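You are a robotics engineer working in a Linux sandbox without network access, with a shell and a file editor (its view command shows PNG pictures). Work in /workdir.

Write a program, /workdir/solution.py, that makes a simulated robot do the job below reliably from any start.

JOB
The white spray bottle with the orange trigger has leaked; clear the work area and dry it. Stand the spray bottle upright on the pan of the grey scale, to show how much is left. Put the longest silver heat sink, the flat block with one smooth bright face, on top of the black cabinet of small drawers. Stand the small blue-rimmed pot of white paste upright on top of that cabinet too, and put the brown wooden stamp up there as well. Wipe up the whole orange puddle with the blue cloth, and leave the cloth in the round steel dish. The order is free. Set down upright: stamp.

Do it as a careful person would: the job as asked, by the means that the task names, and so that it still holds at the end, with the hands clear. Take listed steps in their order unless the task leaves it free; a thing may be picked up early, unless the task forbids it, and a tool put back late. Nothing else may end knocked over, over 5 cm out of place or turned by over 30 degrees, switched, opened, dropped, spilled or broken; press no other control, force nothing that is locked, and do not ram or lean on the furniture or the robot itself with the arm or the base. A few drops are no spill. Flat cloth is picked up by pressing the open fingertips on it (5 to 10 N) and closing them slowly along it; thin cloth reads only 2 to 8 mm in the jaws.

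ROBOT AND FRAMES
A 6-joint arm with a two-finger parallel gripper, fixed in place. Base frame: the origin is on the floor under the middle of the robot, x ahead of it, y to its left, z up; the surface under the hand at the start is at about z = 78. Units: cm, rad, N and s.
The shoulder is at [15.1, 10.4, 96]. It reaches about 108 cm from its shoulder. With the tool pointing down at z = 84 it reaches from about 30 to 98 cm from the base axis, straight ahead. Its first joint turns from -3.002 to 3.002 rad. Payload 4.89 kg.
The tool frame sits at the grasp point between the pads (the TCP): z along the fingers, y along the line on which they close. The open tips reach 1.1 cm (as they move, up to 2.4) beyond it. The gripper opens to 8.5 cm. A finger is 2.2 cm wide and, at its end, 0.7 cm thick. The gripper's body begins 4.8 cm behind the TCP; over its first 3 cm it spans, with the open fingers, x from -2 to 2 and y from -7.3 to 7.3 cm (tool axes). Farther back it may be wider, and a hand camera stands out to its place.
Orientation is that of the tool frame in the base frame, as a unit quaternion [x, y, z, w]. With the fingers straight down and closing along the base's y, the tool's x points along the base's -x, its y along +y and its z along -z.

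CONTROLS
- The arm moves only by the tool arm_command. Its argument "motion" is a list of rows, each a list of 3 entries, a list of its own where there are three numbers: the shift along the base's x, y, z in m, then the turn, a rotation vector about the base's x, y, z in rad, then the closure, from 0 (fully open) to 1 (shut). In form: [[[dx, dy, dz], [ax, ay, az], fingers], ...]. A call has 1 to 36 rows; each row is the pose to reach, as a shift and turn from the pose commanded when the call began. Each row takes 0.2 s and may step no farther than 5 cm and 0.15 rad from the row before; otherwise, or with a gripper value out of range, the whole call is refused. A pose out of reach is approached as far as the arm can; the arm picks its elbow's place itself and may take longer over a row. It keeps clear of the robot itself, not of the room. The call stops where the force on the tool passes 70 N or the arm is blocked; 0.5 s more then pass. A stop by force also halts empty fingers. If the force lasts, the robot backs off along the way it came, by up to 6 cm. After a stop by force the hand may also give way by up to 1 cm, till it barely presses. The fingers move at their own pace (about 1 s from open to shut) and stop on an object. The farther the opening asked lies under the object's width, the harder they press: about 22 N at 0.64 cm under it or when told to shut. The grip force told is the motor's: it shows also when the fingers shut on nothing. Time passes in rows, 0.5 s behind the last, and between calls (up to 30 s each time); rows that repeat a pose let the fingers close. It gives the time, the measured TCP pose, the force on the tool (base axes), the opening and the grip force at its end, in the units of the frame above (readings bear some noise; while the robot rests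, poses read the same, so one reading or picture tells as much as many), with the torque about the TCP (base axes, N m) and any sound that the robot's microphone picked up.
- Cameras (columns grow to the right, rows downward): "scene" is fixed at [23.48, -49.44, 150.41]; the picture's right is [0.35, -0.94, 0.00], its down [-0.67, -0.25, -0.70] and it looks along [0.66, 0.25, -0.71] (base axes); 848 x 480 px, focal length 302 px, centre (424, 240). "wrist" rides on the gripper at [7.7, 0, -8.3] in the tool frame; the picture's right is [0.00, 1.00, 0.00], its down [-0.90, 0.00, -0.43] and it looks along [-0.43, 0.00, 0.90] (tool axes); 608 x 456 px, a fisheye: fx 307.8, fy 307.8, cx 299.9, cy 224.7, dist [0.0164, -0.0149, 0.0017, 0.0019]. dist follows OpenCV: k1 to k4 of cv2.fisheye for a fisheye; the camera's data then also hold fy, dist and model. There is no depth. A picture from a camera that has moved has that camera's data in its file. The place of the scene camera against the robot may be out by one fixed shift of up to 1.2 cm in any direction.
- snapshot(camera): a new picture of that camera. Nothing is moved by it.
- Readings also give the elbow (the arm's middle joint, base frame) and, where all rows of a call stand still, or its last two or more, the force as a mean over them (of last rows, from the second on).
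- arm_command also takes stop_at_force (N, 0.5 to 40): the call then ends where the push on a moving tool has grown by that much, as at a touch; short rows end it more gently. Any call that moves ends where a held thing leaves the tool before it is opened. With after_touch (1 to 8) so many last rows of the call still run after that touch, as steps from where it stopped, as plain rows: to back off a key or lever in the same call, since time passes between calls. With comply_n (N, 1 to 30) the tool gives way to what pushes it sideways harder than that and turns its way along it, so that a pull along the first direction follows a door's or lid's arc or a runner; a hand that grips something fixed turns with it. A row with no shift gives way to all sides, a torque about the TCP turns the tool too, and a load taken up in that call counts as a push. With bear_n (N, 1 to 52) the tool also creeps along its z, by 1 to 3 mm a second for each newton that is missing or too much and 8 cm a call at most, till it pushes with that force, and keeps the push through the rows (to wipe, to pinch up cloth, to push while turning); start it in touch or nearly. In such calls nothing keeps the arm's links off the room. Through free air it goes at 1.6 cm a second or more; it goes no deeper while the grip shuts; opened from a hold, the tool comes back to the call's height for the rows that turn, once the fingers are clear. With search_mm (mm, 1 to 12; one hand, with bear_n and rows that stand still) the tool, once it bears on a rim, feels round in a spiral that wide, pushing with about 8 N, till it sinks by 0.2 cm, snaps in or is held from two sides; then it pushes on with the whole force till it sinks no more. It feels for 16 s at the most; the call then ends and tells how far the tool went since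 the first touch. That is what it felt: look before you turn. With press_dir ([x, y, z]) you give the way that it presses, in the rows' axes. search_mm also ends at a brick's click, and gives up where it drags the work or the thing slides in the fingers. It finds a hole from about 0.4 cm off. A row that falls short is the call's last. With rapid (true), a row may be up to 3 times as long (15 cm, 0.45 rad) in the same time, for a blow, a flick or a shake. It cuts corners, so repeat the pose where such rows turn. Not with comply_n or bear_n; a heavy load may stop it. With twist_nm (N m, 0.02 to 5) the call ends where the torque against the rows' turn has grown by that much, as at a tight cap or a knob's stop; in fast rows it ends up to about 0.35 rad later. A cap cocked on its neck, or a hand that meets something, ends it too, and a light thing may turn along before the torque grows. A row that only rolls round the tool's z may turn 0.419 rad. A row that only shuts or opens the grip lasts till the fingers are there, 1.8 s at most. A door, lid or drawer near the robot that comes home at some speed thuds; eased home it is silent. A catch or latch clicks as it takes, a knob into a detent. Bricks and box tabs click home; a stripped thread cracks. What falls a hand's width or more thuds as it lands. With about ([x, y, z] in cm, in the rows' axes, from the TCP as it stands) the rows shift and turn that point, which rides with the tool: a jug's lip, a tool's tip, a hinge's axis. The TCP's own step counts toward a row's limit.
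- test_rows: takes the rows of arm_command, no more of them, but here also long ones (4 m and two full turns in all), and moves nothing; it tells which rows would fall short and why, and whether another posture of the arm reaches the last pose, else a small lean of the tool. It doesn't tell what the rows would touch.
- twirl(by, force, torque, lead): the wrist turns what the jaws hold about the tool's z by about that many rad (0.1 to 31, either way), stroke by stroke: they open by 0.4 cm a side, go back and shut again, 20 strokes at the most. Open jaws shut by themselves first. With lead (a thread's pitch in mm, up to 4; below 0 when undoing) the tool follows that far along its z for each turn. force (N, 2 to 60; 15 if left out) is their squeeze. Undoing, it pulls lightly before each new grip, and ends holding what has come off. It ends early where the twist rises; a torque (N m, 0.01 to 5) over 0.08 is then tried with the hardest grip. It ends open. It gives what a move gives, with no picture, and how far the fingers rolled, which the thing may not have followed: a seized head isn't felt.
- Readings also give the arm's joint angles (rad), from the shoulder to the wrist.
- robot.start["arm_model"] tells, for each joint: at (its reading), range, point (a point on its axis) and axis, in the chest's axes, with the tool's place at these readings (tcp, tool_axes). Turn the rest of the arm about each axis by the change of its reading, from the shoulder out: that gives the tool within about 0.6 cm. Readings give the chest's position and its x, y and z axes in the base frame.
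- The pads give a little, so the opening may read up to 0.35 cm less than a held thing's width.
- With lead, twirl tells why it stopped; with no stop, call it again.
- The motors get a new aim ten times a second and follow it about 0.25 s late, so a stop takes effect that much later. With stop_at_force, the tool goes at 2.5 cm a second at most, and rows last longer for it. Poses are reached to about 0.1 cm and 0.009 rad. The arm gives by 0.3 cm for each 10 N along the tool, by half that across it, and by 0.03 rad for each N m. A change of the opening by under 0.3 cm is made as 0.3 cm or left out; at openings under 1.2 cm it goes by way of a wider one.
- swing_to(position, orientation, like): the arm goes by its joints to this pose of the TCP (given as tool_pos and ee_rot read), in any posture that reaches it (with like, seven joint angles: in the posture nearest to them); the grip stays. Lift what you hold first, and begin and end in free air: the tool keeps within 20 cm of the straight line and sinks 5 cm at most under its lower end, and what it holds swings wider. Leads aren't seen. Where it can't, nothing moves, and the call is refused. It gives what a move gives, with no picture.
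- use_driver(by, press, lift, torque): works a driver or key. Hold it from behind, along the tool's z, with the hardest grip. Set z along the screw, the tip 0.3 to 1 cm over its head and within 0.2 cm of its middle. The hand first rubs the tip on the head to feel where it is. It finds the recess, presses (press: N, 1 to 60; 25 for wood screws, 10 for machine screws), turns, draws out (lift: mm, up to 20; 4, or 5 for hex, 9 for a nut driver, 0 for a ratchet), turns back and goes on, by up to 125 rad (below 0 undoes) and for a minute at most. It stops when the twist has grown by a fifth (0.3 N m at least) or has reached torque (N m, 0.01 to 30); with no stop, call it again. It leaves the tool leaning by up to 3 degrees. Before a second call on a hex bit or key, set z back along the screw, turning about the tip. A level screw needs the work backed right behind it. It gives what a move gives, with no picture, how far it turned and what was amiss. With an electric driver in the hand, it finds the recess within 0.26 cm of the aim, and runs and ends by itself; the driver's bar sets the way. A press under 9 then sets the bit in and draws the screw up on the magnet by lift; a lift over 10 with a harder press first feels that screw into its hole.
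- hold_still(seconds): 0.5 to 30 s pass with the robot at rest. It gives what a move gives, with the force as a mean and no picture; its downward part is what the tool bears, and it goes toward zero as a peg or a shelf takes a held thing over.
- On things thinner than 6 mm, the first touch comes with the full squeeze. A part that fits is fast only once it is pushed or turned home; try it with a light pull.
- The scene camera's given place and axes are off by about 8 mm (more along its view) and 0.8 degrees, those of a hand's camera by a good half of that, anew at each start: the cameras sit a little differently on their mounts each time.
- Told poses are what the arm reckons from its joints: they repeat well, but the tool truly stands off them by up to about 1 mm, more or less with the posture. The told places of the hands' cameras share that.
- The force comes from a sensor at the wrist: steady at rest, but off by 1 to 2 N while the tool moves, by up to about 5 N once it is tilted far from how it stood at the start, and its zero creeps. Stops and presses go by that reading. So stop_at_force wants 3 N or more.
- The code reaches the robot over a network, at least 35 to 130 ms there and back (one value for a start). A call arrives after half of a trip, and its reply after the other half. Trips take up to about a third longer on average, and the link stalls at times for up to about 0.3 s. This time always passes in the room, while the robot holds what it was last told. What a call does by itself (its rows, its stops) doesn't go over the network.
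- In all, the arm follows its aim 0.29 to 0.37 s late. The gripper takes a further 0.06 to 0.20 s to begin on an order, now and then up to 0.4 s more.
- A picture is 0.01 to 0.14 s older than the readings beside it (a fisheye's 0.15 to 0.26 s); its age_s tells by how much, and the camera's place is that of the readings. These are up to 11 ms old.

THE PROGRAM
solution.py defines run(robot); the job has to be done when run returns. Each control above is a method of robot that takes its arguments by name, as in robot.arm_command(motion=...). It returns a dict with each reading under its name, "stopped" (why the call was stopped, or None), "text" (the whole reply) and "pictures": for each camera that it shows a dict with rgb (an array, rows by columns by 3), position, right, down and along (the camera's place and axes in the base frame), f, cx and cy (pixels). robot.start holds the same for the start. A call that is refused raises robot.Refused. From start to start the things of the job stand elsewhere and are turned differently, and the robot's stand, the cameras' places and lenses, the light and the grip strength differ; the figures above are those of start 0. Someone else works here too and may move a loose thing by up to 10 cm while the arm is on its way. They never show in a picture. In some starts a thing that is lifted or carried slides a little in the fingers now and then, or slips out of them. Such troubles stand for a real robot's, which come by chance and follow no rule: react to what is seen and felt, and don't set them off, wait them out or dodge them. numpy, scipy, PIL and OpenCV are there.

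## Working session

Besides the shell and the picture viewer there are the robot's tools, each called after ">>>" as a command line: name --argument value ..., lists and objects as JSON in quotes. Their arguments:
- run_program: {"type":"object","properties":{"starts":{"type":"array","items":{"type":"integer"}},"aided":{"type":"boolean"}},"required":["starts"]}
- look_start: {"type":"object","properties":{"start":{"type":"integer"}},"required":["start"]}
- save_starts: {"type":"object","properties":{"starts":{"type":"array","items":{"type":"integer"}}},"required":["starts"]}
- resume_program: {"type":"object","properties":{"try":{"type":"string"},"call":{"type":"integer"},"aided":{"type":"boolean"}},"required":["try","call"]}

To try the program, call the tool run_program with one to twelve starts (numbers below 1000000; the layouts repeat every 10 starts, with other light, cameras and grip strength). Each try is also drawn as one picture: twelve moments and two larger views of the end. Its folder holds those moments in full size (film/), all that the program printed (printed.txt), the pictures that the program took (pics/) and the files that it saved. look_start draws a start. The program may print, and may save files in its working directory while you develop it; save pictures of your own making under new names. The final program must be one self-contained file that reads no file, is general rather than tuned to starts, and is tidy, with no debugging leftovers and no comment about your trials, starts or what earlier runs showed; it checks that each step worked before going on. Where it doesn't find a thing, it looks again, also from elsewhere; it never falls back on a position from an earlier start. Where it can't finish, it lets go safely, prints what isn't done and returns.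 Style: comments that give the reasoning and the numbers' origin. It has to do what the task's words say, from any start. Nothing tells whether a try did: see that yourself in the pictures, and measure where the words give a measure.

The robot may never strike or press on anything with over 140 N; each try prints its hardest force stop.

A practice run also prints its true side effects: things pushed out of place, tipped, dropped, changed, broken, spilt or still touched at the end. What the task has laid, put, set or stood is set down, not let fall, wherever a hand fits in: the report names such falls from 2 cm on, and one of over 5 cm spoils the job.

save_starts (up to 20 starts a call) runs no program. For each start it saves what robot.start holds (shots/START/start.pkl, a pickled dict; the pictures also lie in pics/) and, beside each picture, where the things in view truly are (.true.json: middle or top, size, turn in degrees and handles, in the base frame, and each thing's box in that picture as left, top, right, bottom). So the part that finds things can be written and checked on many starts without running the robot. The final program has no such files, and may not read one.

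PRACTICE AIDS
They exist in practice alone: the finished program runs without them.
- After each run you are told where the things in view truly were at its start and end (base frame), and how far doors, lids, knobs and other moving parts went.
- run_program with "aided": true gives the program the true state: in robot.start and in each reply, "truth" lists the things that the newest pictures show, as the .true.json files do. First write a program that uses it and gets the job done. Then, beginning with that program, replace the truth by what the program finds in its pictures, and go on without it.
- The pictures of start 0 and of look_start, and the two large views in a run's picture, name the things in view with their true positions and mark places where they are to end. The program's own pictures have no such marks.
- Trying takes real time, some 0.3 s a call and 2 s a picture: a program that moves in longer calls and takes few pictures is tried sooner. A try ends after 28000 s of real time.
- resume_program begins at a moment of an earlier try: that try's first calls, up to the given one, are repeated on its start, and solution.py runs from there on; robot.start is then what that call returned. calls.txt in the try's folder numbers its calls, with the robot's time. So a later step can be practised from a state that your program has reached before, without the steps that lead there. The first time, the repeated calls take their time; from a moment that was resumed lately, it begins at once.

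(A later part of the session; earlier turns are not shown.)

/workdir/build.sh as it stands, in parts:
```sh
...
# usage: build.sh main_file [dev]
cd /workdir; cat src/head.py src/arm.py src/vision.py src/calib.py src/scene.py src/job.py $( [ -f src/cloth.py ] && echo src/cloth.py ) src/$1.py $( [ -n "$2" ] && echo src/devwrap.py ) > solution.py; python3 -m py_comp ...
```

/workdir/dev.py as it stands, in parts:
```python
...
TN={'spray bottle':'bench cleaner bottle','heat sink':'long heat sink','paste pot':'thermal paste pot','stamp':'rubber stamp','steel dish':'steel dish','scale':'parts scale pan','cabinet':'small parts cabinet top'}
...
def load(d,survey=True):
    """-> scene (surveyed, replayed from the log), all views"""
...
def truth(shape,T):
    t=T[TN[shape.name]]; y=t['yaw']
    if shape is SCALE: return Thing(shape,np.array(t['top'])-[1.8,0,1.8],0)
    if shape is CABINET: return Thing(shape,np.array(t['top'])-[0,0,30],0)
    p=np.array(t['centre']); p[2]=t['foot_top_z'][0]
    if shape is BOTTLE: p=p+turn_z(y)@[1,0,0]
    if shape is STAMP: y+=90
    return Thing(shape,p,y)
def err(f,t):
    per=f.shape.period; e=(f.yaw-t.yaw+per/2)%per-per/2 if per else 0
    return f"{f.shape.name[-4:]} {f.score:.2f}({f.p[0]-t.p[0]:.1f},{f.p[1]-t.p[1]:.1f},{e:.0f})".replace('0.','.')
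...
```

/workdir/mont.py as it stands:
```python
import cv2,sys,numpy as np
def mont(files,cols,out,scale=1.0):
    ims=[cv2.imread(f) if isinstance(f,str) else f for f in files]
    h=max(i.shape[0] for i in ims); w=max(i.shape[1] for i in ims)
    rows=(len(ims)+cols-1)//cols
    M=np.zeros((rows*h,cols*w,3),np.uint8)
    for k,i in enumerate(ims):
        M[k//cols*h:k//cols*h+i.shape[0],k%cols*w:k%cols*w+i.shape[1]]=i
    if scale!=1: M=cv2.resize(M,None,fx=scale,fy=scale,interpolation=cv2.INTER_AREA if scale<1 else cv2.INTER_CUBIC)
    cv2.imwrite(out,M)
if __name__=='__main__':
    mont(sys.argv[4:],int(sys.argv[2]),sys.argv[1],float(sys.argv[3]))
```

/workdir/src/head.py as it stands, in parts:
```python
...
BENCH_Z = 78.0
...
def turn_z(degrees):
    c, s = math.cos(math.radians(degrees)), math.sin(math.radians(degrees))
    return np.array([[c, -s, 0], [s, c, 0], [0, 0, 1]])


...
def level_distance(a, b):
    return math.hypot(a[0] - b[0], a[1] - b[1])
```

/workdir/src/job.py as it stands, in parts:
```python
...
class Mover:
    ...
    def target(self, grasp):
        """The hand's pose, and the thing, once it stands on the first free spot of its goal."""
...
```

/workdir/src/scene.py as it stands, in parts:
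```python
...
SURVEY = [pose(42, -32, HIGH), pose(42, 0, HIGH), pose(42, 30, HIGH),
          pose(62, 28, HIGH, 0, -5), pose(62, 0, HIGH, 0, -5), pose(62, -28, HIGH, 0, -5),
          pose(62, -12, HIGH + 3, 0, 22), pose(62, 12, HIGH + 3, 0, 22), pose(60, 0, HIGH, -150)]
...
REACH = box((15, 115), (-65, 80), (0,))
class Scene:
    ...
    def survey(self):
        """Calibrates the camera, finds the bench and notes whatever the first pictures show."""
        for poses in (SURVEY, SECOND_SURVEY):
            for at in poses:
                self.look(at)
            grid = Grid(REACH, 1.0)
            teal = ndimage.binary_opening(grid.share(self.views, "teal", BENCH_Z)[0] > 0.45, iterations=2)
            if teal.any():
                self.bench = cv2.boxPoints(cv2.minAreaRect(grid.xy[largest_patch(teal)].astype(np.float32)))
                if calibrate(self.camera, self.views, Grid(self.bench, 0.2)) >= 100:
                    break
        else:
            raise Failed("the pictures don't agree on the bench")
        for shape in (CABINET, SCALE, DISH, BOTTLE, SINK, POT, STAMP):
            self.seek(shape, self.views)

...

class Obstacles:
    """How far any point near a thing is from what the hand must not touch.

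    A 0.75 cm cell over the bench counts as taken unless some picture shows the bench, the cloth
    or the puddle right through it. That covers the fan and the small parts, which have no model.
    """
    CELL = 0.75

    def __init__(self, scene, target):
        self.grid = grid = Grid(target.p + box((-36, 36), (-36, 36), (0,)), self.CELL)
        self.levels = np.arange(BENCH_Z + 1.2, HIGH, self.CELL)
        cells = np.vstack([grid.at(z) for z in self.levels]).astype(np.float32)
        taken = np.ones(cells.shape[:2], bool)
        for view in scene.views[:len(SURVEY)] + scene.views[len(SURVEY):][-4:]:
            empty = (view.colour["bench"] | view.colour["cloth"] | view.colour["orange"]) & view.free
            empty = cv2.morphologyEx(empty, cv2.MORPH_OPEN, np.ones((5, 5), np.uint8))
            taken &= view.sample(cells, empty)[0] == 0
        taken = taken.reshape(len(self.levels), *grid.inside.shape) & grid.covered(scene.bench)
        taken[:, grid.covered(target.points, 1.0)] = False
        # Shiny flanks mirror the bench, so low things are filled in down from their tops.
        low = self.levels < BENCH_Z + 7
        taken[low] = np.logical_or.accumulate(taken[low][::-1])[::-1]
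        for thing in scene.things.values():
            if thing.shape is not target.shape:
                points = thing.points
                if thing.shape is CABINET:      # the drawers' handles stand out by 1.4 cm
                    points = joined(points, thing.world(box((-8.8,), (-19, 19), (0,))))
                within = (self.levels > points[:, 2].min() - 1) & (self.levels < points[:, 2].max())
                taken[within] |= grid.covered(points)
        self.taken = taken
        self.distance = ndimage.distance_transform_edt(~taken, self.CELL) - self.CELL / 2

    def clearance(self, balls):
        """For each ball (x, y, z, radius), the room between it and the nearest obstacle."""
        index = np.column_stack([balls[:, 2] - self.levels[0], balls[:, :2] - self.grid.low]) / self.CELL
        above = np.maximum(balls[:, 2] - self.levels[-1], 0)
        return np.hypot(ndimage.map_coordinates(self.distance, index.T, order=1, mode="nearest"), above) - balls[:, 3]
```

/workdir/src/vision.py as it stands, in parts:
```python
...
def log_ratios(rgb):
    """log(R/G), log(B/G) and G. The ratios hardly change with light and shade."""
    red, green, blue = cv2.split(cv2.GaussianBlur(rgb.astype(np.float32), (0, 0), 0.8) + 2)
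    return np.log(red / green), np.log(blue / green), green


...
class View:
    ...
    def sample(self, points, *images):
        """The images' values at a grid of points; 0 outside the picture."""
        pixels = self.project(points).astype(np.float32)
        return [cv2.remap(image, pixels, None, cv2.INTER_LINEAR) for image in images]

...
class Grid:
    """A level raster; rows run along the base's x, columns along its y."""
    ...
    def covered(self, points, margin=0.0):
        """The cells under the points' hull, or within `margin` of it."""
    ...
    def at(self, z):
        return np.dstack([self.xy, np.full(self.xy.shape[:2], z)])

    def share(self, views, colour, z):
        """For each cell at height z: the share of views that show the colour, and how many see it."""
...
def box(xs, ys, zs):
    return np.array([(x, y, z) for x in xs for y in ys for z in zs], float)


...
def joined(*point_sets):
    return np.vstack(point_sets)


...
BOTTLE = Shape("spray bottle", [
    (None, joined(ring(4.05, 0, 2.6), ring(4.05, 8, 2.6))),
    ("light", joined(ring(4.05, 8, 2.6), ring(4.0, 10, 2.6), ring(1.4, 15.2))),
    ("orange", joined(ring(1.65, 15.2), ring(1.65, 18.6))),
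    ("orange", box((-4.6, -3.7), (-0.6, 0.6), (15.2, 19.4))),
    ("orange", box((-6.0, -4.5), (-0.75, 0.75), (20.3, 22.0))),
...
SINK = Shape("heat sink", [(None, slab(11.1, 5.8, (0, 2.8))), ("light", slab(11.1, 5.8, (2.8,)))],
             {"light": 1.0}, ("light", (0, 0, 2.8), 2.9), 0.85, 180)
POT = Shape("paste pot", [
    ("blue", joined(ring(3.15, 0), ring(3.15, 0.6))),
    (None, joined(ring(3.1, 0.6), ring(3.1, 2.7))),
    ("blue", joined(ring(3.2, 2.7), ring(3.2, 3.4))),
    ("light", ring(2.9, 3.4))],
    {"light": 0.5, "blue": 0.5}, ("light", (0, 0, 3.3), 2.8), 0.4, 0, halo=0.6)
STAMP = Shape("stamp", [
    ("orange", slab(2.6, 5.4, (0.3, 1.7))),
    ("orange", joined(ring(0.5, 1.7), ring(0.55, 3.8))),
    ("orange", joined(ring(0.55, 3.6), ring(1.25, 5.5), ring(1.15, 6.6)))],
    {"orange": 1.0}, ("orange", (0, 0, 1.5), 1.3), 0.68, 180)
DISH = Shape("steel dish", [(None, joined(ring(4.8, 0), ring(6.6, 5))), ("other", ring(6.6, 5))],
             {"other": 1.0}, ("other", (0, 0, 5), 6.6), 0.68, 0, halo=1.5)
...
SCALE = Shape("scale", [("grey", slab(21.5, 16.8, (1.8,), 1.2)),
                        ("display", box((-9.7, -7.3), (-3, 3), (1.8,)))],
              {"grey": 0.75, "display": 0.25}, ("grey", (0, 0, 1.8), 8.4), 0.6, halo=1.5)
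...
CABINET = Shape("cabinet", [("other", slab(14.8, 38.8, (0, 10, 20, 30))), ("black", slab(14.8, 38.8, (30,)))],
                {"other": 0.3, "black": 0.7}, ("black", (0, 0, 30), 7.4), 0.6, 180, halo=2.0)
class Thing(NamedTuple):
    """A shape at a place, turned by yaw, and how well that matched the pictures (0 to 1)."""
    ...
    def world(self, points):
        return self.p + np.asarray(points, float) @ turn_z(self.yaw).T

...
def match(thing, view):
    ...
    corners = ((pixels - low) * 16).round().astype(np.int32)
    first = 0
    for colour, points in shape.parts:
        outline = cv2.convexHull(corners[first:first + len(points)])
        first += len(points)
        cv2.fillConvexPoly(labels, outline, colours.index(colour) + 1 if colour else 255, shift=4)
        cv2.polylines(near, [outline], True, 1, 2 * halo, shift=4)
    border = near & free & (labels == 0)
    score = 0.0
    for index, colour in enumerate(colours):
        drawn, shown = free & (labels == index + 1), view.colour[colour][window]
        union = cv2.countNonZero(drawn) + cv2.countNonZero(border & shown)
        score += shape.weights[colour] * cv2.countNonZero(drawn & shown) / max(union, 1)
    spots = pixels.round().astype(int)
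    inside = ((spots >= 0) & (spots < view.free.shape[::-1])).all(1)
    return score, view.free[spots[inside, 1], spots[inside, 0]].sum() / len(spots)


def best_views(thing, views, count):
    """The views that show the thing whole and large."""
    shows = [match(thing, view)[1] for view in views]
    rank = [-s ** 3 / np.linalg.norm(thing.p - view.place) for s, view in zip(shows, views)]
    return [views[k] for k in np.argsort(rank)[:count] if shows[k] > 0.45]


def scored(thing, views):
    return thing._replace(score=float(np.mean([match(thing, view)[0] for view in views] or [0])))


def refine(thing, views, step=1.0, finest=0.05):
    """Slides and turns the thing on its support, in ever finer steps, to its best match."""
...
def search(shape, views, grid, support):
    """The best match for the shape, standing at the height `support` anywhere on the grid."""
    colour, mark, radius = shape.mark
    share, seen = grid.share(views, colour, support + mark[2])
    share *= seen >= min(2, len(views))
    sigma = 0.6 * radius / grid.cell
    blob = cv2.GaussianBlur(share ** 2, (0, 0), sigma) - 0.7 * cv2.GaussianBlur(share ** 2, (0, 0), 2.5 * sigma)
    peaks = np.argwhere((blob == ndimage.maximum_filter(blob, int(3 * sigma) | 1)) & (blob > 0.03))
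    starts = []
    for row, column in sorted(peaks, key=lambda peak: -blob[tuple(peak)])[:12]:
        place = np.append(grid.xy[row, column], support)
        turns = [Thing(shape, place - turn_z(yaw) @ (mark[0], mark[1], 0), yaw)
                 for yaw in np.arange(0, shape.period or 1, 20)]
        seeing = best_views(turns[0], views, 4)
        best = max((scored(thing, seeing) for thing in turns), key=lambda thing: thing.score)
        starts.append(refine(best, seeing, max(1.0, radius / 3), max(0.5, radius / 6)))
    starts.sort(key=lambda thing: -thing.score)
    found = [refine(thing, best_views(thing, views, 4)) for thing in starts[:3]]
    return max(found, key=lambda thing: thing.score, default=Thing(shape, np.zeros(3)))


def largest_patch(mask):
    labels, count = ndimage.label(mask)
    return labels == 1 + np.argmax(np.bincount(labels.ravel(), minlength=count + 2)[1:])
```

View /workdir/v/a.png

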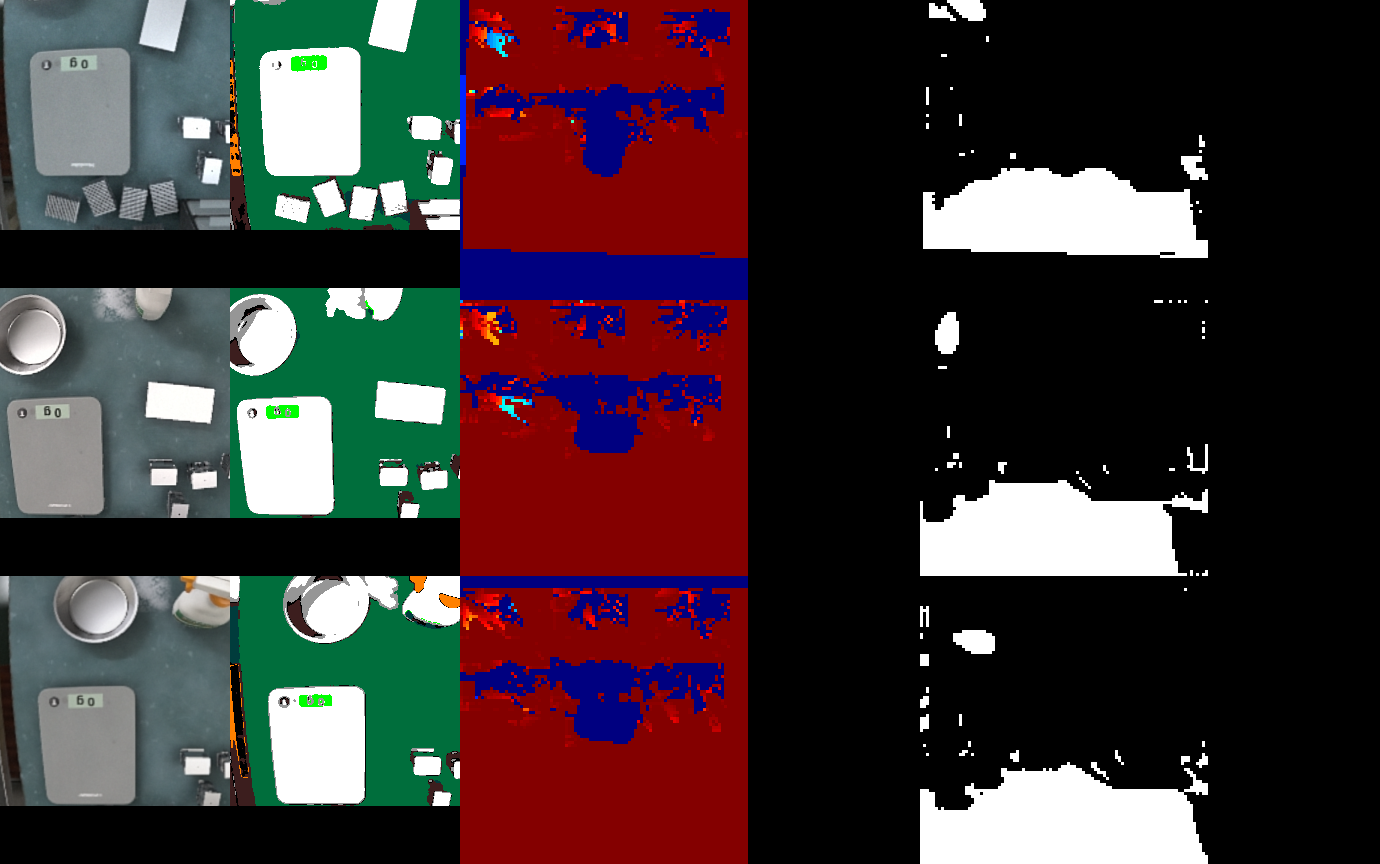

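```bash
cd /workdir && python3 - <<'EOF'
def sub(f,*pairs):
    s=open(f).read()
    for a,b in pairs:
        assert a in s,(f,a)
        s=s.replace(a,b)
    open(f,'w').write(s)
open('edit.py','w').write('''def sub(f,*pairs):
    s=open(f).read()
    for a,b in pairs:
        assert a in s,(f,a)
        s=s.replace(a,b)
    open(f,'w').write(s)
def between(f,a,b,new):
    s=open(f).read(); i=s.index(a); j=s.index(b,i) if b else len(s)
    open(f,'w').write(s[:i]+new+s[j:])
''')
exec(open('edit.py').read())
sub('src/vision.py',
("    score = 0.0\n    for index, colour in enumerate(colours):","    score = 1.0\n    for index, colour in enumerate(colours):"),
("        score += shape.weights[colour] * cv2.countNonZero(drawn & shown) / max(union, 1)",
 "        # A product, so that each colour has to be there; a colour out of sight counts half.\n        overlap = (cv2.countNonZero(drawn & shown) + 1) / (union + 2)\n        score *= (0.03 + 0.97 * overlap) ** shape.weights[colour]"),
("                 for yaw in np.arange(0, shape.period or 1, 20)]","                 for yaw in np.arange(0, shape.period or 1, 20) - shape.period / 2]"))
between('src/scene.py','            if teal.any():','                if calibrate','''            if teal.any():
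                # Things on the bench cut it into pieces; gaps of up to 16 cm are bridged.
                teal &= largest_patch(ndimage.binary_dilation(teal, iterations=8))
                self.bench = cv2.boxPoints(cv2.minAreaRect(grid.xy[teal].astype(np.float32)))
''')
between('src/scene.py','class Obstacles:',None,'''class Obstacles:
    """How far any point is from what the hand must not touch while it goes for the target.

    A cell over the bench counts as taken unless some picture shows the bench, the cloth or the
    puddle right through it. That covers the fan and the small parts, which have no model. Higher
    than 25 cm the pictures overlap too little; what reaches so high is taken to go straight on up.
    """
    CELL = 0.75

    def __init__(self, scene, target):
        self.grid = grid = Grid(scene.bench, self.CELL)
        self.levels = np.arange(BENCH_Z + 1.2, BENCH_Z + 25, self.CELL)
        cells = np.vstack([grid.at(z) for z in self.levels])
        taken = np.ones(cells.shape[:2], bool)
        for view in scene.views[:len(SURVEY)] + scene.views[len(SURVEY):][-4:]:
            empty = (view.colour["bench"] | view.colour["cloth"] | view.colour["orange"]) & view.free
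            empty = cv2.morphologyEx(empty, cv2.MORPH_OPEN, np.ones((5, 5), np.uint8))
            taken &= view.sample(cells, empty)[0] == 0
        taken = taken.reshape(len(self.levels), *grid.inside.shape) & grid.inside
        taken = ndimage.binary_opening(taken, np.ones((1, 2, 2)))
        taken[:, grid.covered(target.points, 1.0)] = False
        # Shiny flanks mirror the bench, so low things are filled in down from their tops.
        low = self.levels < BENCH_Z + 7
        taken[low] = np.logical_or.accumulate(taken[low][::-1])[::-1]
        labels, _ = ndimage.label(taken)
        taken &= np.isin(labels, labels[0])     # nothing floats
        for thing in scene.things.values():
            if thing.shape.name != target.shape.name:
                points = thing.points
                if thing.shape is CABINET:      # the drawers' handles stand out by 1.4 cm
                    points = joined(points, thing.world(box((-8.8,), (-19, 19), (0,))))
                taken[self.levels < points[:, 2].max()] |= grid.covered(points)
        self.taken = taken
        self.distance = ndimage.distance_transform_edt(~taken, self.CELL) - self.CELL / 2

    def clearance(self, balls):
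        """For each ball (x, y, z, radius), the room between it and the nearest obstacle."""
        index = np.column_stack([balls[:, 2] - self.levels[0], balls[:, :2] - self.grid.low]) / self.CELL
        inner = np.clip(index, 0, np.array(self.distance.shape) - 1)
        beside = np.linalg.norm((index - inner)[:, 1:], axis=1) * self.CELL
        return np.hypot(ndimage.map_coordinates(self.distance, inner.T, order=1), beside) - balls[:, 3]


''')
EOF
cat > t2.py <<'EOF'
from dev import *
import glob
ims=[]
for d in sorted(glob.glob('runs/010*'))+['runs/009_start11']:
    sc,V=load(d[5:]); T=V[8].T; S=V[:9]; out=[]
    for sh in (CABINET,SCALE,DISH,BOTTLE,SINK,POT,STAMP):
        t=truth(sh,T); g=Grid(sc.bench,0.5); f=search(sh,S,g,78); g.inside&=~g.covered(t.points,4); x=search(sh,S,g,78)
        out.append(err(f,t)+(f'{x.score:.2f}'[1:] if level_distance(x.p,t.p)>4 else '---'))
    print(d[-2:],'|'.join(out))
    if d[-2:] in('17','15','24'):
        o=Obstacles(sc,sc.things[SINK.name])
        h=(o.taken*(o.levels[:,None,None]-78)).max(0); ims.append(cv2.resize(cv2.applyColorMap(np.clip(np.sqrt(h/25)*255,0,255).astype(np.uint8),cv2.COLORMAP_JET),None,fx=3,fy=3,interpolation=0))
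mont(ims,3,'v/a.png',1)
EOF
python3 t2.py
```

```text
12 inet .87(-.1,-.2,0)---|cale .93(-.1,.0,-1)---|dish .88(.2,.3,0).76|ttle .80(.1,.1,0).42|sink .98(.1,.0,0).81| pot .53(.2,.1,0).17|tamp .85(.2,.1,-0).68
14 inet .82(-.8,-.1,0)---|cale .88(-.1,.1,0).55|dish .90(.1,.1,0).75|ttle .52(-.1,-.2,-172).40|sink .98(.0,.0,0).82| pot .62(-.0,.1,0).17|tamp .80(.1,.1,-8).67
15 inet .79(-.6,.1,1).71|cale .78(-.1,-.1,0).37|dish .88(.1,.2,0).74|ttle .78(-.1,-.2,-4).43|sink .98(.1,-.1,-0).80| pot .60(.0,.0,0).17|tamp .82(.1,-.1,-6).66
16 inet .76(.4,3.6,-3)---|cale .84(-.2,-.1,-1)---|dish .84(-.1,.3,0).75|ttle .49(-.0,.1,180).34|sink .98(-.2,-.1,1).80| pot .49(-.0,-.1,0).17|tamp .80(-.0,-.1,-8).67
17 inet .86(-.2,-.4,0).68|cale .92(-.2,-.3,-1).36|dish .88(.2,.1,0).76|ttle .72(-.0,-.1,-2).21|sink .97(-.0,-.2,0).81| pot .54(.1,-.1,0).17|tamp .84(.1,-.1,0).67
18 inet .86(-.3,-.4,0)---|cale .86(-.2,-.2,1)---|dish .81(.2,.2,0).74|ttle .76(.1,-.4,-1).43|sink .98(-.1,-.1,0).81| pot .50(-.0,-.1,0).17|tamp .83(-.0,-.2,-6).61
19 inet .80(-.6,-.3,0)---|cale .92(-.1,.0,0)---|dish .84(-.1,.3,0).75|ttle .51(-.1,.0,-178).40|sink .98(.0,-.1,1).80| pot .51(.1,-.0,0).17|tamp .80(.2,.0,-9).67
20 inet .80(-.3,-.2,-0)---|cale .88(-.2,.2,0).49|dish .90(.2,.4,0).74|ttle .80(.0,.2,-0).40|sink .95(-.0,.2,0).80| pot .47(-.0,.2,0).17|tamp .81(.1,.2,-6).67
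21 inet .80(-.7,-.2,0)---|cale .78(-.2,.0,1).73|dish .83(.2,.4,0).74|ttle .51(-.1,.4,-179).42|sink .98(.0,-.1,-1).81| pot .49(.1,.1,0).17|tamp .81(.2,.1,-8).66
22 inet .88(-.4,-.2,0)---|cale .92(-.2,.1,0)---|dish .89(.0,.3,0).74|ttle .53(-.1,.2,177).19|sink .98(-.1,.1,0).81| pot .56(-.1,.1,0).17|tamp .85(-.1,.1,-0).68
23 inet .80(-.4,-.1,2).65|cale .77(-.2,-.1,0).36|dish .82(.2,.5,0).75|ttle .50(-.2,-.1,176).42|sink .96(.1,-.0,-0).81| pot .31(.1,.0,0).17|tamp .81(.1,-.0,-6).62
24 inet .82(-.3,.1,-0)---|cale .87(-.2,.1,0)---|dish .89(.0,.1,0).74|ttle .79(-.1,.0,0).43|sink .96(-.1,.0,0).82| pot .51(.0,.2,0).17|tamp .80(.1,.1,-10).67
11 inet .80(-.8,-.3,0)---|cale .82(-.3,.0,1).37|dish .83(.0,.4,0).75|ttle .50(-.2,.2,-177).41|sink .97(-.1,-.2,0).82| pot .30(-.1,.0,0).17|tamp .81(.0,-.0,-5).66
```

View /workdir/v/a.png

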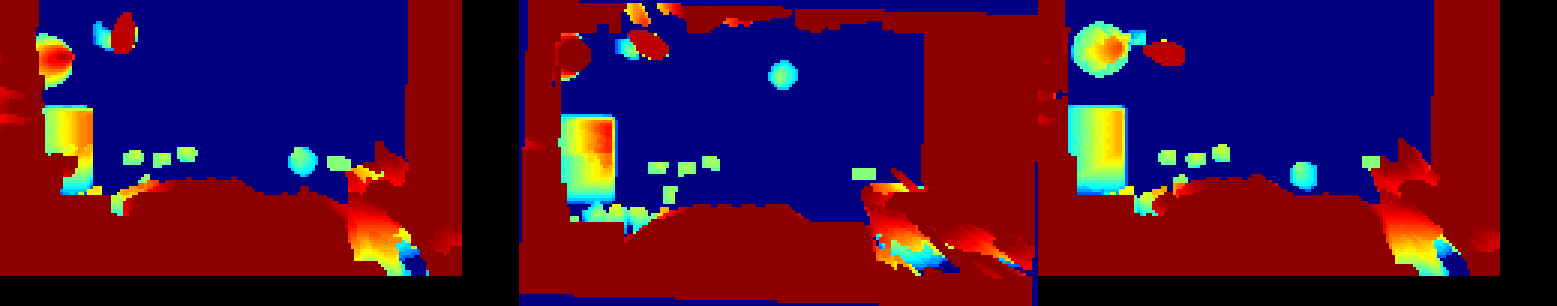

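```bash
cd /workdir && python3 - <<'EOF'
exec(open('edit.py').read())
between('src/vision.py','        turns = [Thing(shape, place','    starts.sort','''        turns = [Thing(shape, place - turn_z(yaw) @ (mark[0], mark[1], 0), yaw)
                 for yaw in np.arange(0, shape.period or 1, 20) - shape.period / 2]
        seeing = best_views(turns[0], views, 4)
        for first in range(0, len(turns), 9):       # each half turn gets a start of its own
            best = max((scored(thing, seeing) for thing in turns[first:first + 9]), key=lambda thing: thing.score)
            starts.append(refine(best, seeing, max(1.0, radius / 3), max(0.5, radius / 6)))
''')
sub('src/vision.py',("starts[:3]]","starts[:4]]"))
between('src/scene.py','        taken = taken.reshape(','        self.taken = taken','''        taken = taken.reshape(len(self.levels), *grid.inside.shape)
        taken &= ndimage.binary_erosion(grid.inside, iterations=4)
        # Shiny flanks mirror the bench, so low things are filled in down from their tops.
        low = self.levels < BENCH_Z + 7
        taken[low] = np.logical_or.accumulate(taken[low][::-1])[::-1]
        # Over the things that have a model, the model knows better.
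        others = [thing for thing in scene.things.values() if thing.shape.name != target.shape.name]
        outlines = [thing.points for thing in others if thing.shape is not CABINET]
        # The drawers' handles stand out from the cabinet by 1.4 cm.
        outlines += [thing.world(box((-8.8, 7.4), (-19.4, 19.4), (30,))) for thing in others if thing.shape is CABINET]
        for points in outlines + [target.points]:
            taken[:, grid.covered(points, 1.2)] = False
        # Nothing floats, but what is over 12 cm tall may overhang its foot by 7 cm.
        standing = ndimage.binary_opening(np.logical_and.accumulate(taken), np.ones((1, 2, 2)))
        tall = standing[self.levels > BENCH_Z + 12][0]
        taken = standing | taken & (ndimage.distance_transform_edt(~tall, self.CELL) < 7)
        for points in outlines:
            taken[self.levels < points[:, 2].max()] |= grid.covered(points)
''')
EOF
cat > t3.py <<'EOF'
from dev import *
import glob
ims=[]
for d in sorted(glob.glob('runs/010*')):
    sc,V=load(d[5:],False); S=V[:9]; g=Grid(REACH,1.0); sh,seen=g.share(S,'teal',78)
    r,b,gr=log_ratios(S[1].rgb); T=S[8].T; c=np.array(T[TN['cabinet']]['top'])-[94,7,30]
    o=[]
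    for p in ([60,5],[24,15],[24,-20]):
        P=Grid(c+box((p[0]-3,p[0]+3),(p[1]-5,p[1]+5),(0,)),1).at(78); x=[np.median(a) for a in S[1].sample(P,r-sc.camera.cast[0],b-sc.camera.cast[1],gr/sc.camera.level)]; o.append(np.round(x,2))
    print(d[-2:],*o)
    ims.append(cv2.cvtColor(cv2.resize((sh*255).astype(np.uint8),None,fx=2,fy=2,interpolation=0),8))
mont(ims,6,'v/a.png',0.9)
EOF
python3 t3.py
```

```text
12 [-0.2   0.03  1.19] [0. 0. 0.] [0. 0. 0.]
14 [-0.2   0.02  0.95] [-0.11 -0.1   0.37] [-0.03 -0.04  1.05]
15 [-0.21  0.02  1.13] [ 0.   -0.01  0.37] [-0.05 -0.11  0.97]
16 [-0.15  0.01  0.93] [-0.1  -0.07  0.4 ] [-0.04 -0.03  1.13]
17 [-0.2   0.02  1.28] [0. 0. 0.] [0. 0. 0.]
18 [-0.2   0.02  1.13] [-0.18 -0.13  0.68] [-0.01  0.    1.35]
19 [-0.2   0.02  1.18] [-0.09 -0.11  0.52] [-0.02 -0.05  1.36]
20 [-0.19  0.01  1.01] [-0.12 -0.13  0.5 ] [-0.01  0.    1.4 ]
21 [-0.2   0.02  1.16] [-0.08 -0.11  0.42] [-0.02 -0.05  1.14]
22 [-0.2   0.02  1.03] [0. 0. 0.] [0. 0. 0.]
23 [-0.2   0.03  1.09] [ 0.03 -0.01  0.32] [-0.06 -0.08  0.86]
24 [-0.2   0.02  0.88] [-0.1  -0.09  0.34] [-0.04 -0.04  0.93]
```

View /workdir/v/a.png

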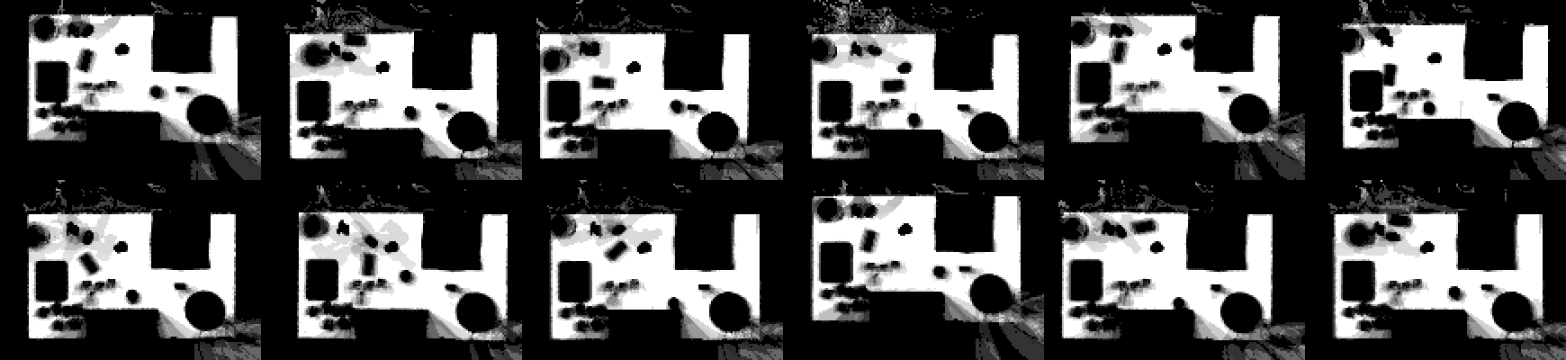

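```bash
cd /workdir && ls && cat build.sh && wc -l src/* && cat src/head.py src/arm.py
```

```text
__pycache__
build.sh
dev.py
dump.py
edit.py
ev.py
geo.py
lib0.py
lifts.py
mont.py
pics
runs
sec.py
shots
slips.py
solution.py
src
start0
stats.py
t1.py
t2.py
t3.py
v
#!/bin/bash
# usage: build.sh main_file [dev]
cd /workdir; cat src/head.py src/arm.py src/vision.py src/calib.py src/scene.py src/job.py $( [ -f src/cloth.py ] && echo src/cloth.py ) src/$1.py $( [ -n "$2" ] && echo src/devwrap.py ) > solution.py; python3 -m py_compile solution.py && wc -l solution.py
   71 src/aided.py
  191 src/arm.py
   54 src/calib.py
   39 src/devwrap.py
   22 src/exp1.py
   52 src/head.py
   14 src/head0.py
  154 src/job.py
   11 src/main_rigid.py
  160 src/scene.py
  318 src/vision.py
 1086 total
"""Clears and dries the bench after the spray bottle has leaked.

The wrist camera surveys the bench, and each thing is found by matching a simple solid model of
it to the pictures' colours. The bottle goes onto the scale; the heat sink, the pot and the stamp
go onto the cabinet. The cloth is gathered into a wad, wipes up the puddle and is left in the dish.

Units are cm, N and degrees, in the base frame.
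"""
import itertools
import math
from typing import NamedTuple

import cv2
import numpy as np
from scipy import ndimage
from scipy.optimize import least_squares
from scipy.spatial.distance import cdist
from scipy.spatial.transform import Rotation

# From the description of the robot and its place.
BENCH_Z = 78.0
FULL_GAP = 8.5
MAX_ROWS = 36
ROW_TURN = 7.5          # a row may turn by 0.15 rad, which is 8.6 degrees

HIGH = BENCH_Z + 45     # the TCP's height for travel: the fingertips clear the 41 cm fan
HUB = np.array([55.0, 0.0, HIGH])       # the middle of the arm's reach, where any heading is possible
BENCH_RED, BENCH_BLUE = -0.21, 0.02     # the teal bench's log(R/G) and log(B/G) in neutral light


class Failed(Exception):
    """A step that can't be finished; the message says why."""


def wrap(degrees):
    return (degrees + 180) % 360 - 180


def turn_z(degrees):
    c, s = math.cos(math.radians(degrees)), math.sin(math.radians(degrees))
    return np.array([[c, -s, 0], [s, c, 0], [0, 0, 1]])


def turn_y(degrees):
    c, s = math.cos(math.radians(degrees)), math.sin(math.radians(degrees))
    return np.array([[c, 0, s], [0, 1, 0], [-s, 0, c]])


def level_distance(a, b):
    return math.hypot(a[0] - b[0], a[1] - b[1])


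# --------------------------------------------------------------------------------------
# The arm
# --------------------------------------------------------------------------------------
class Pose(NamedTuple):
    """A pose of the TCP whose jaws close along a level line.

    yaw is the heading in degrees (0: jaws along the base's y, camera toward the robot). It is
    not wrapped, because it stands for the last joint's winding. lean, in degrees, swings the
    fingers from straight down toward that heading.
    """
    p: np.ndarray
    yaw: float = 0.0
    lean: float = 0.0

    @property
    def rot(self):
        """The tool's axes as columns."""
        return turn_z(self.yaw) @ turn_y(-self.lean) @ np.diag([-1.0, 1.0, -1.0])

    def shifted(self, x=0.0, y=0.0, z=0.0):
        return self._replace(p=self.p + (x, y, z))

    def at_height(self, z):
        return self.shifted(z=z - self.p[2])

    def backed(self, distance):
        """The pose drawn back along the fingers."""
        return self._replace(p=self.p - distance * self.rot[:, 2])

    def toward(self, other, share):
        return Pose(*(a + (b - a) * share for a, b in zip(self, other)))


def pose(x, y, z, yaw=0.0, lean=0.0):
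    return Pose(np.array([x, y, z], float), yaw, lean)


def tip_reach(gap):
    """How far the fingertips pass the TCP: 1.1 cm wide open, 2.4 cm shut, on their links' arc."""
    return 2.4 - 1.3 * (gap / FULL_GAP) ** 3


class Kinematics:
    """Closed-form posture (elbow up, wrist down) of the arm that robot.start describes."""

    def __init__(self, start):
        model = start["arm_model"]
        point = np.array(model["point"]) + start["chest position"]
        axis = np.array(model["axis"])
        tcp = np.array(model["tcp"]) + start["chest position"]
        side = axis[1]

        def in_plane(v):
            return np.linalg.norm(v - (v @ side) * side)

        self.base = point[0]
        self.upper = in_plane(point[3] - point[1])
        self.fore = in_plane(point[4] - point[3])
        self.offset = (point[5] - point[0]) @ side
        self.wrist = abs((point[6] - point[5]) @ axis[5])
        self.hand = (tcp - point[5]) @ axis[6]
        self.roll_limit = np.degrees(model["range"][6][1])
        self.elbow_range = model["range"][3]

    def links(self, at):
        """Balls (x, y, z, radius) along the wrist and forearm, or None if `at` is out of reach."""
        tool_x, _, tool_z = at.rot.T
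        wrist2 = at.p - self.hand * tool_z
        dx, dy = (wrist2 - self.base)[:2]
        radius = math.hypot(dx, dy)
        if radius < self.offset + 8:
            return None
        swing = math.atan2(dy, dx) - math.asin(self.offset / radius)
        out = np.array([math.cos(swing), math.sin(swing), 0.0])
        side = np.array([-out[1], out[0], 0.0])
        bend = np.cross(side, tool_z)
        if np.linalg.norm(bend) < 0.4:                      # near the wrist's singular line
            return None
        bend /= np.linalg.norm(bend)
        roll = math.degrees(math.atan2(np.cross(bend, tool_x) @ tool_z, bend @ tool_x))
        plain = math.degrees(swing) - at.yaw                # the roll if the hand were upright
        if abs(plain + wrap(roll - plain)) > self.roll_limit - 4:
            return None
        wrist1 = wrist2 + self.wrist * bend
        span = wrist1 - self.offset * side - self.base
        length = np.linalg.norm(span)
        cosine = (length ** 2 - self.upper ** 2 - self.fore ** 2) / (2 * self.upper * self.fore)
        if not math.cos(self.elbow_range[1] - 0.1) < cosine < math.cos(self.elbow_range[0] + 0.25):
            return None
        rise = math.atan2(span[2], span @ out) + math.acos(
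            (self.upper ** 2 + length ** 2 - self.fore ** 2) / (2 * self.upper * length))
        elbow = self.base + self.upper * (math.cos(rise) * out + [0, 0, math.sin(rise)])
        end = self.base + span
        # The hand has to stay off the arm's own column, shoulder and upper arm (radius 6 to 7.5).
        own = [self.base + (0, 0, h) for h in (-16, -8, 0)]
        own += [self.base + self.offset * side + (elbow - self.base) * s for s in np.linspace(0, 1, 7)]
        hand = [wrist1, wrist2, at.backed(16).p, at.backed(6).p, at.p + 8.4 * tool_x - 11 * tool_z]
        if cdist(own, hand).min() < 13.0:
            return None
        centres = [wrist2, wrist2 - 3 * tool_z, wrist1, wrist1 + 3 * bend, end, end - 3 * side]
        centres += [end + (elbow - end) * s for s in (0.2, 0.4, 0.6)]
        return np.column_stack([centres, np.full(len(centres), 4.6)])

    def reaches(self, at):
        return self.links(at) is not None


def hand_balls(at, gap):
    """Balls (x, y, z, radius) that cover the fingers, the gripper's body and its two boxes."""
    half, tip = gap / 2, tip_reach(gap)
    balls = [(0, 0, -z, 4.0) for z in (11, 14, 17, 20)]
    balls += [(0, 0, -7, 2.6), (8.4, 0, -11, 3.0), (-4, 0, -11.5, 2.2)]
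    for s in (-1, 1):
        balls += [(x, s * (half + 0.4), z, 0.6) for x in (-0.6, 0.6) for z in (tip - 0.6, tip - 2.0)]
        balls += [(0, s * (half + 1.2), tip - 4.3, 1.5), (0, s * (3.2 + 0.55 * half), -5.8, 2.0)]
    balls = np.array(balls, float)
    balls[:, :3] = at.p + balls[:, :3] @ at.rot.T
    return balls


class Arm:
    """Moves by arm_command and keeps the newest readings."""

    def __init__(self, robot):
        self.robot = robot
        self.kinematics = Kinematics(robot.start)
        self.reading = robot.start
        self.closure = 0.0
        joints = robot.start["joint angles"]
        self._yaw = math.degrees(joints[0] - joints[6])

    @property
    def pose(self):
        _, tool_y, tool_z = Rotation.from_quat(self.reading["ee_rot"]).as_matrix().T
        yaw = self._yaw + wrap(math.degrees(math.atan2(-tool_y[0], tool_y[1])) - self._yaw)
        lean = math.degrees(math.atan2(tool_z @ turn_z(yaw)[:, 0], -tool_z[2]))
        return Pose(np.array(self.reading["tool_pos"], float), yaw, lean)

    @property
    def gap(self):
        return self.reading["finger_gap"]

    def command(self, rows, **options):
        self.reading = self.robot.arm_command(motion=rows, **options)
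        joints = self.reading["joint angles"]
        self._yaw = math.degrees(joints[0] - joints[6])
        return self.reading["stopped"]

    def move(self, *targets, step=4.0, **options):
        """Goes through the targets in rows of `step` cm at most; returns why it stopped early."""
        poses, last = [], self.pose
        for target in targets:
            turn = math.hypot(target.yaw - last.yaw, target.lean - last.lean)
            count = math.ceil(max(np.linalg.norm(target.p - last.p) / step, turn / ROW_TURN) - 0.01)
            poses += [last.toward(target, (k + 1) / count) for k in range(count)]
            last = target
        for first in range(0, len(poses), MAX_ROWS):
            here = np.array(self.reading["tool_pos"])
            back = Rotation.from_quat(self.reading["ee_rot"]).inv()
            rows = [[((q.p - here) / 100).tolist(),
                     (Rotation.from_matrix(q.rot) * back).as_rotvec().tolist(), self.closure]
                    for q in poses[first:first + MAX_ROWS]]
            stopped = self.command(rows, **options)
            if stopped:
                return stopped
        return None

    def raised(self, at, z=HIGH):
        """The pose lifted to the height z, or as far toward it as the arm reaches."""
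        while z > at.p[2] and not self.kinematics.reaches(at.at_height(z)):
            z -= 1.0
        return at.at_height(max(z, at.p[2]))

    def travel(self, target, z=HIGH):
        """Rises to the height z, crosses there and comes down on the target."""
        start, end = self.raised(self.pose, z), self.raised(target, z)
        path = [start, end, target]
        if not all(self.kinematics.reaches(start.toward(end, share)) for share in np.linspace(0.1, 0.9, 9)):
            middle = start.toward(end, 0.5)
            path.insert(1, middle._replace(p=np.append(HUB[:2], middle.p[2])))
        return self.move(*path)

    def set_gap(self, gap):
        self.closure = float(np.clip(1 - gap / FULL_GAP, 0, 1))
        self.command([[[0, 0, 0], [0, 0, 0], self.closure]])

    def settle(self):
        """Lets the arm come to rest: a fisheye picture is up to 0.26 s older than its readings."""
        self.reading = self.robot.hold_still(seconds=0.5)
```

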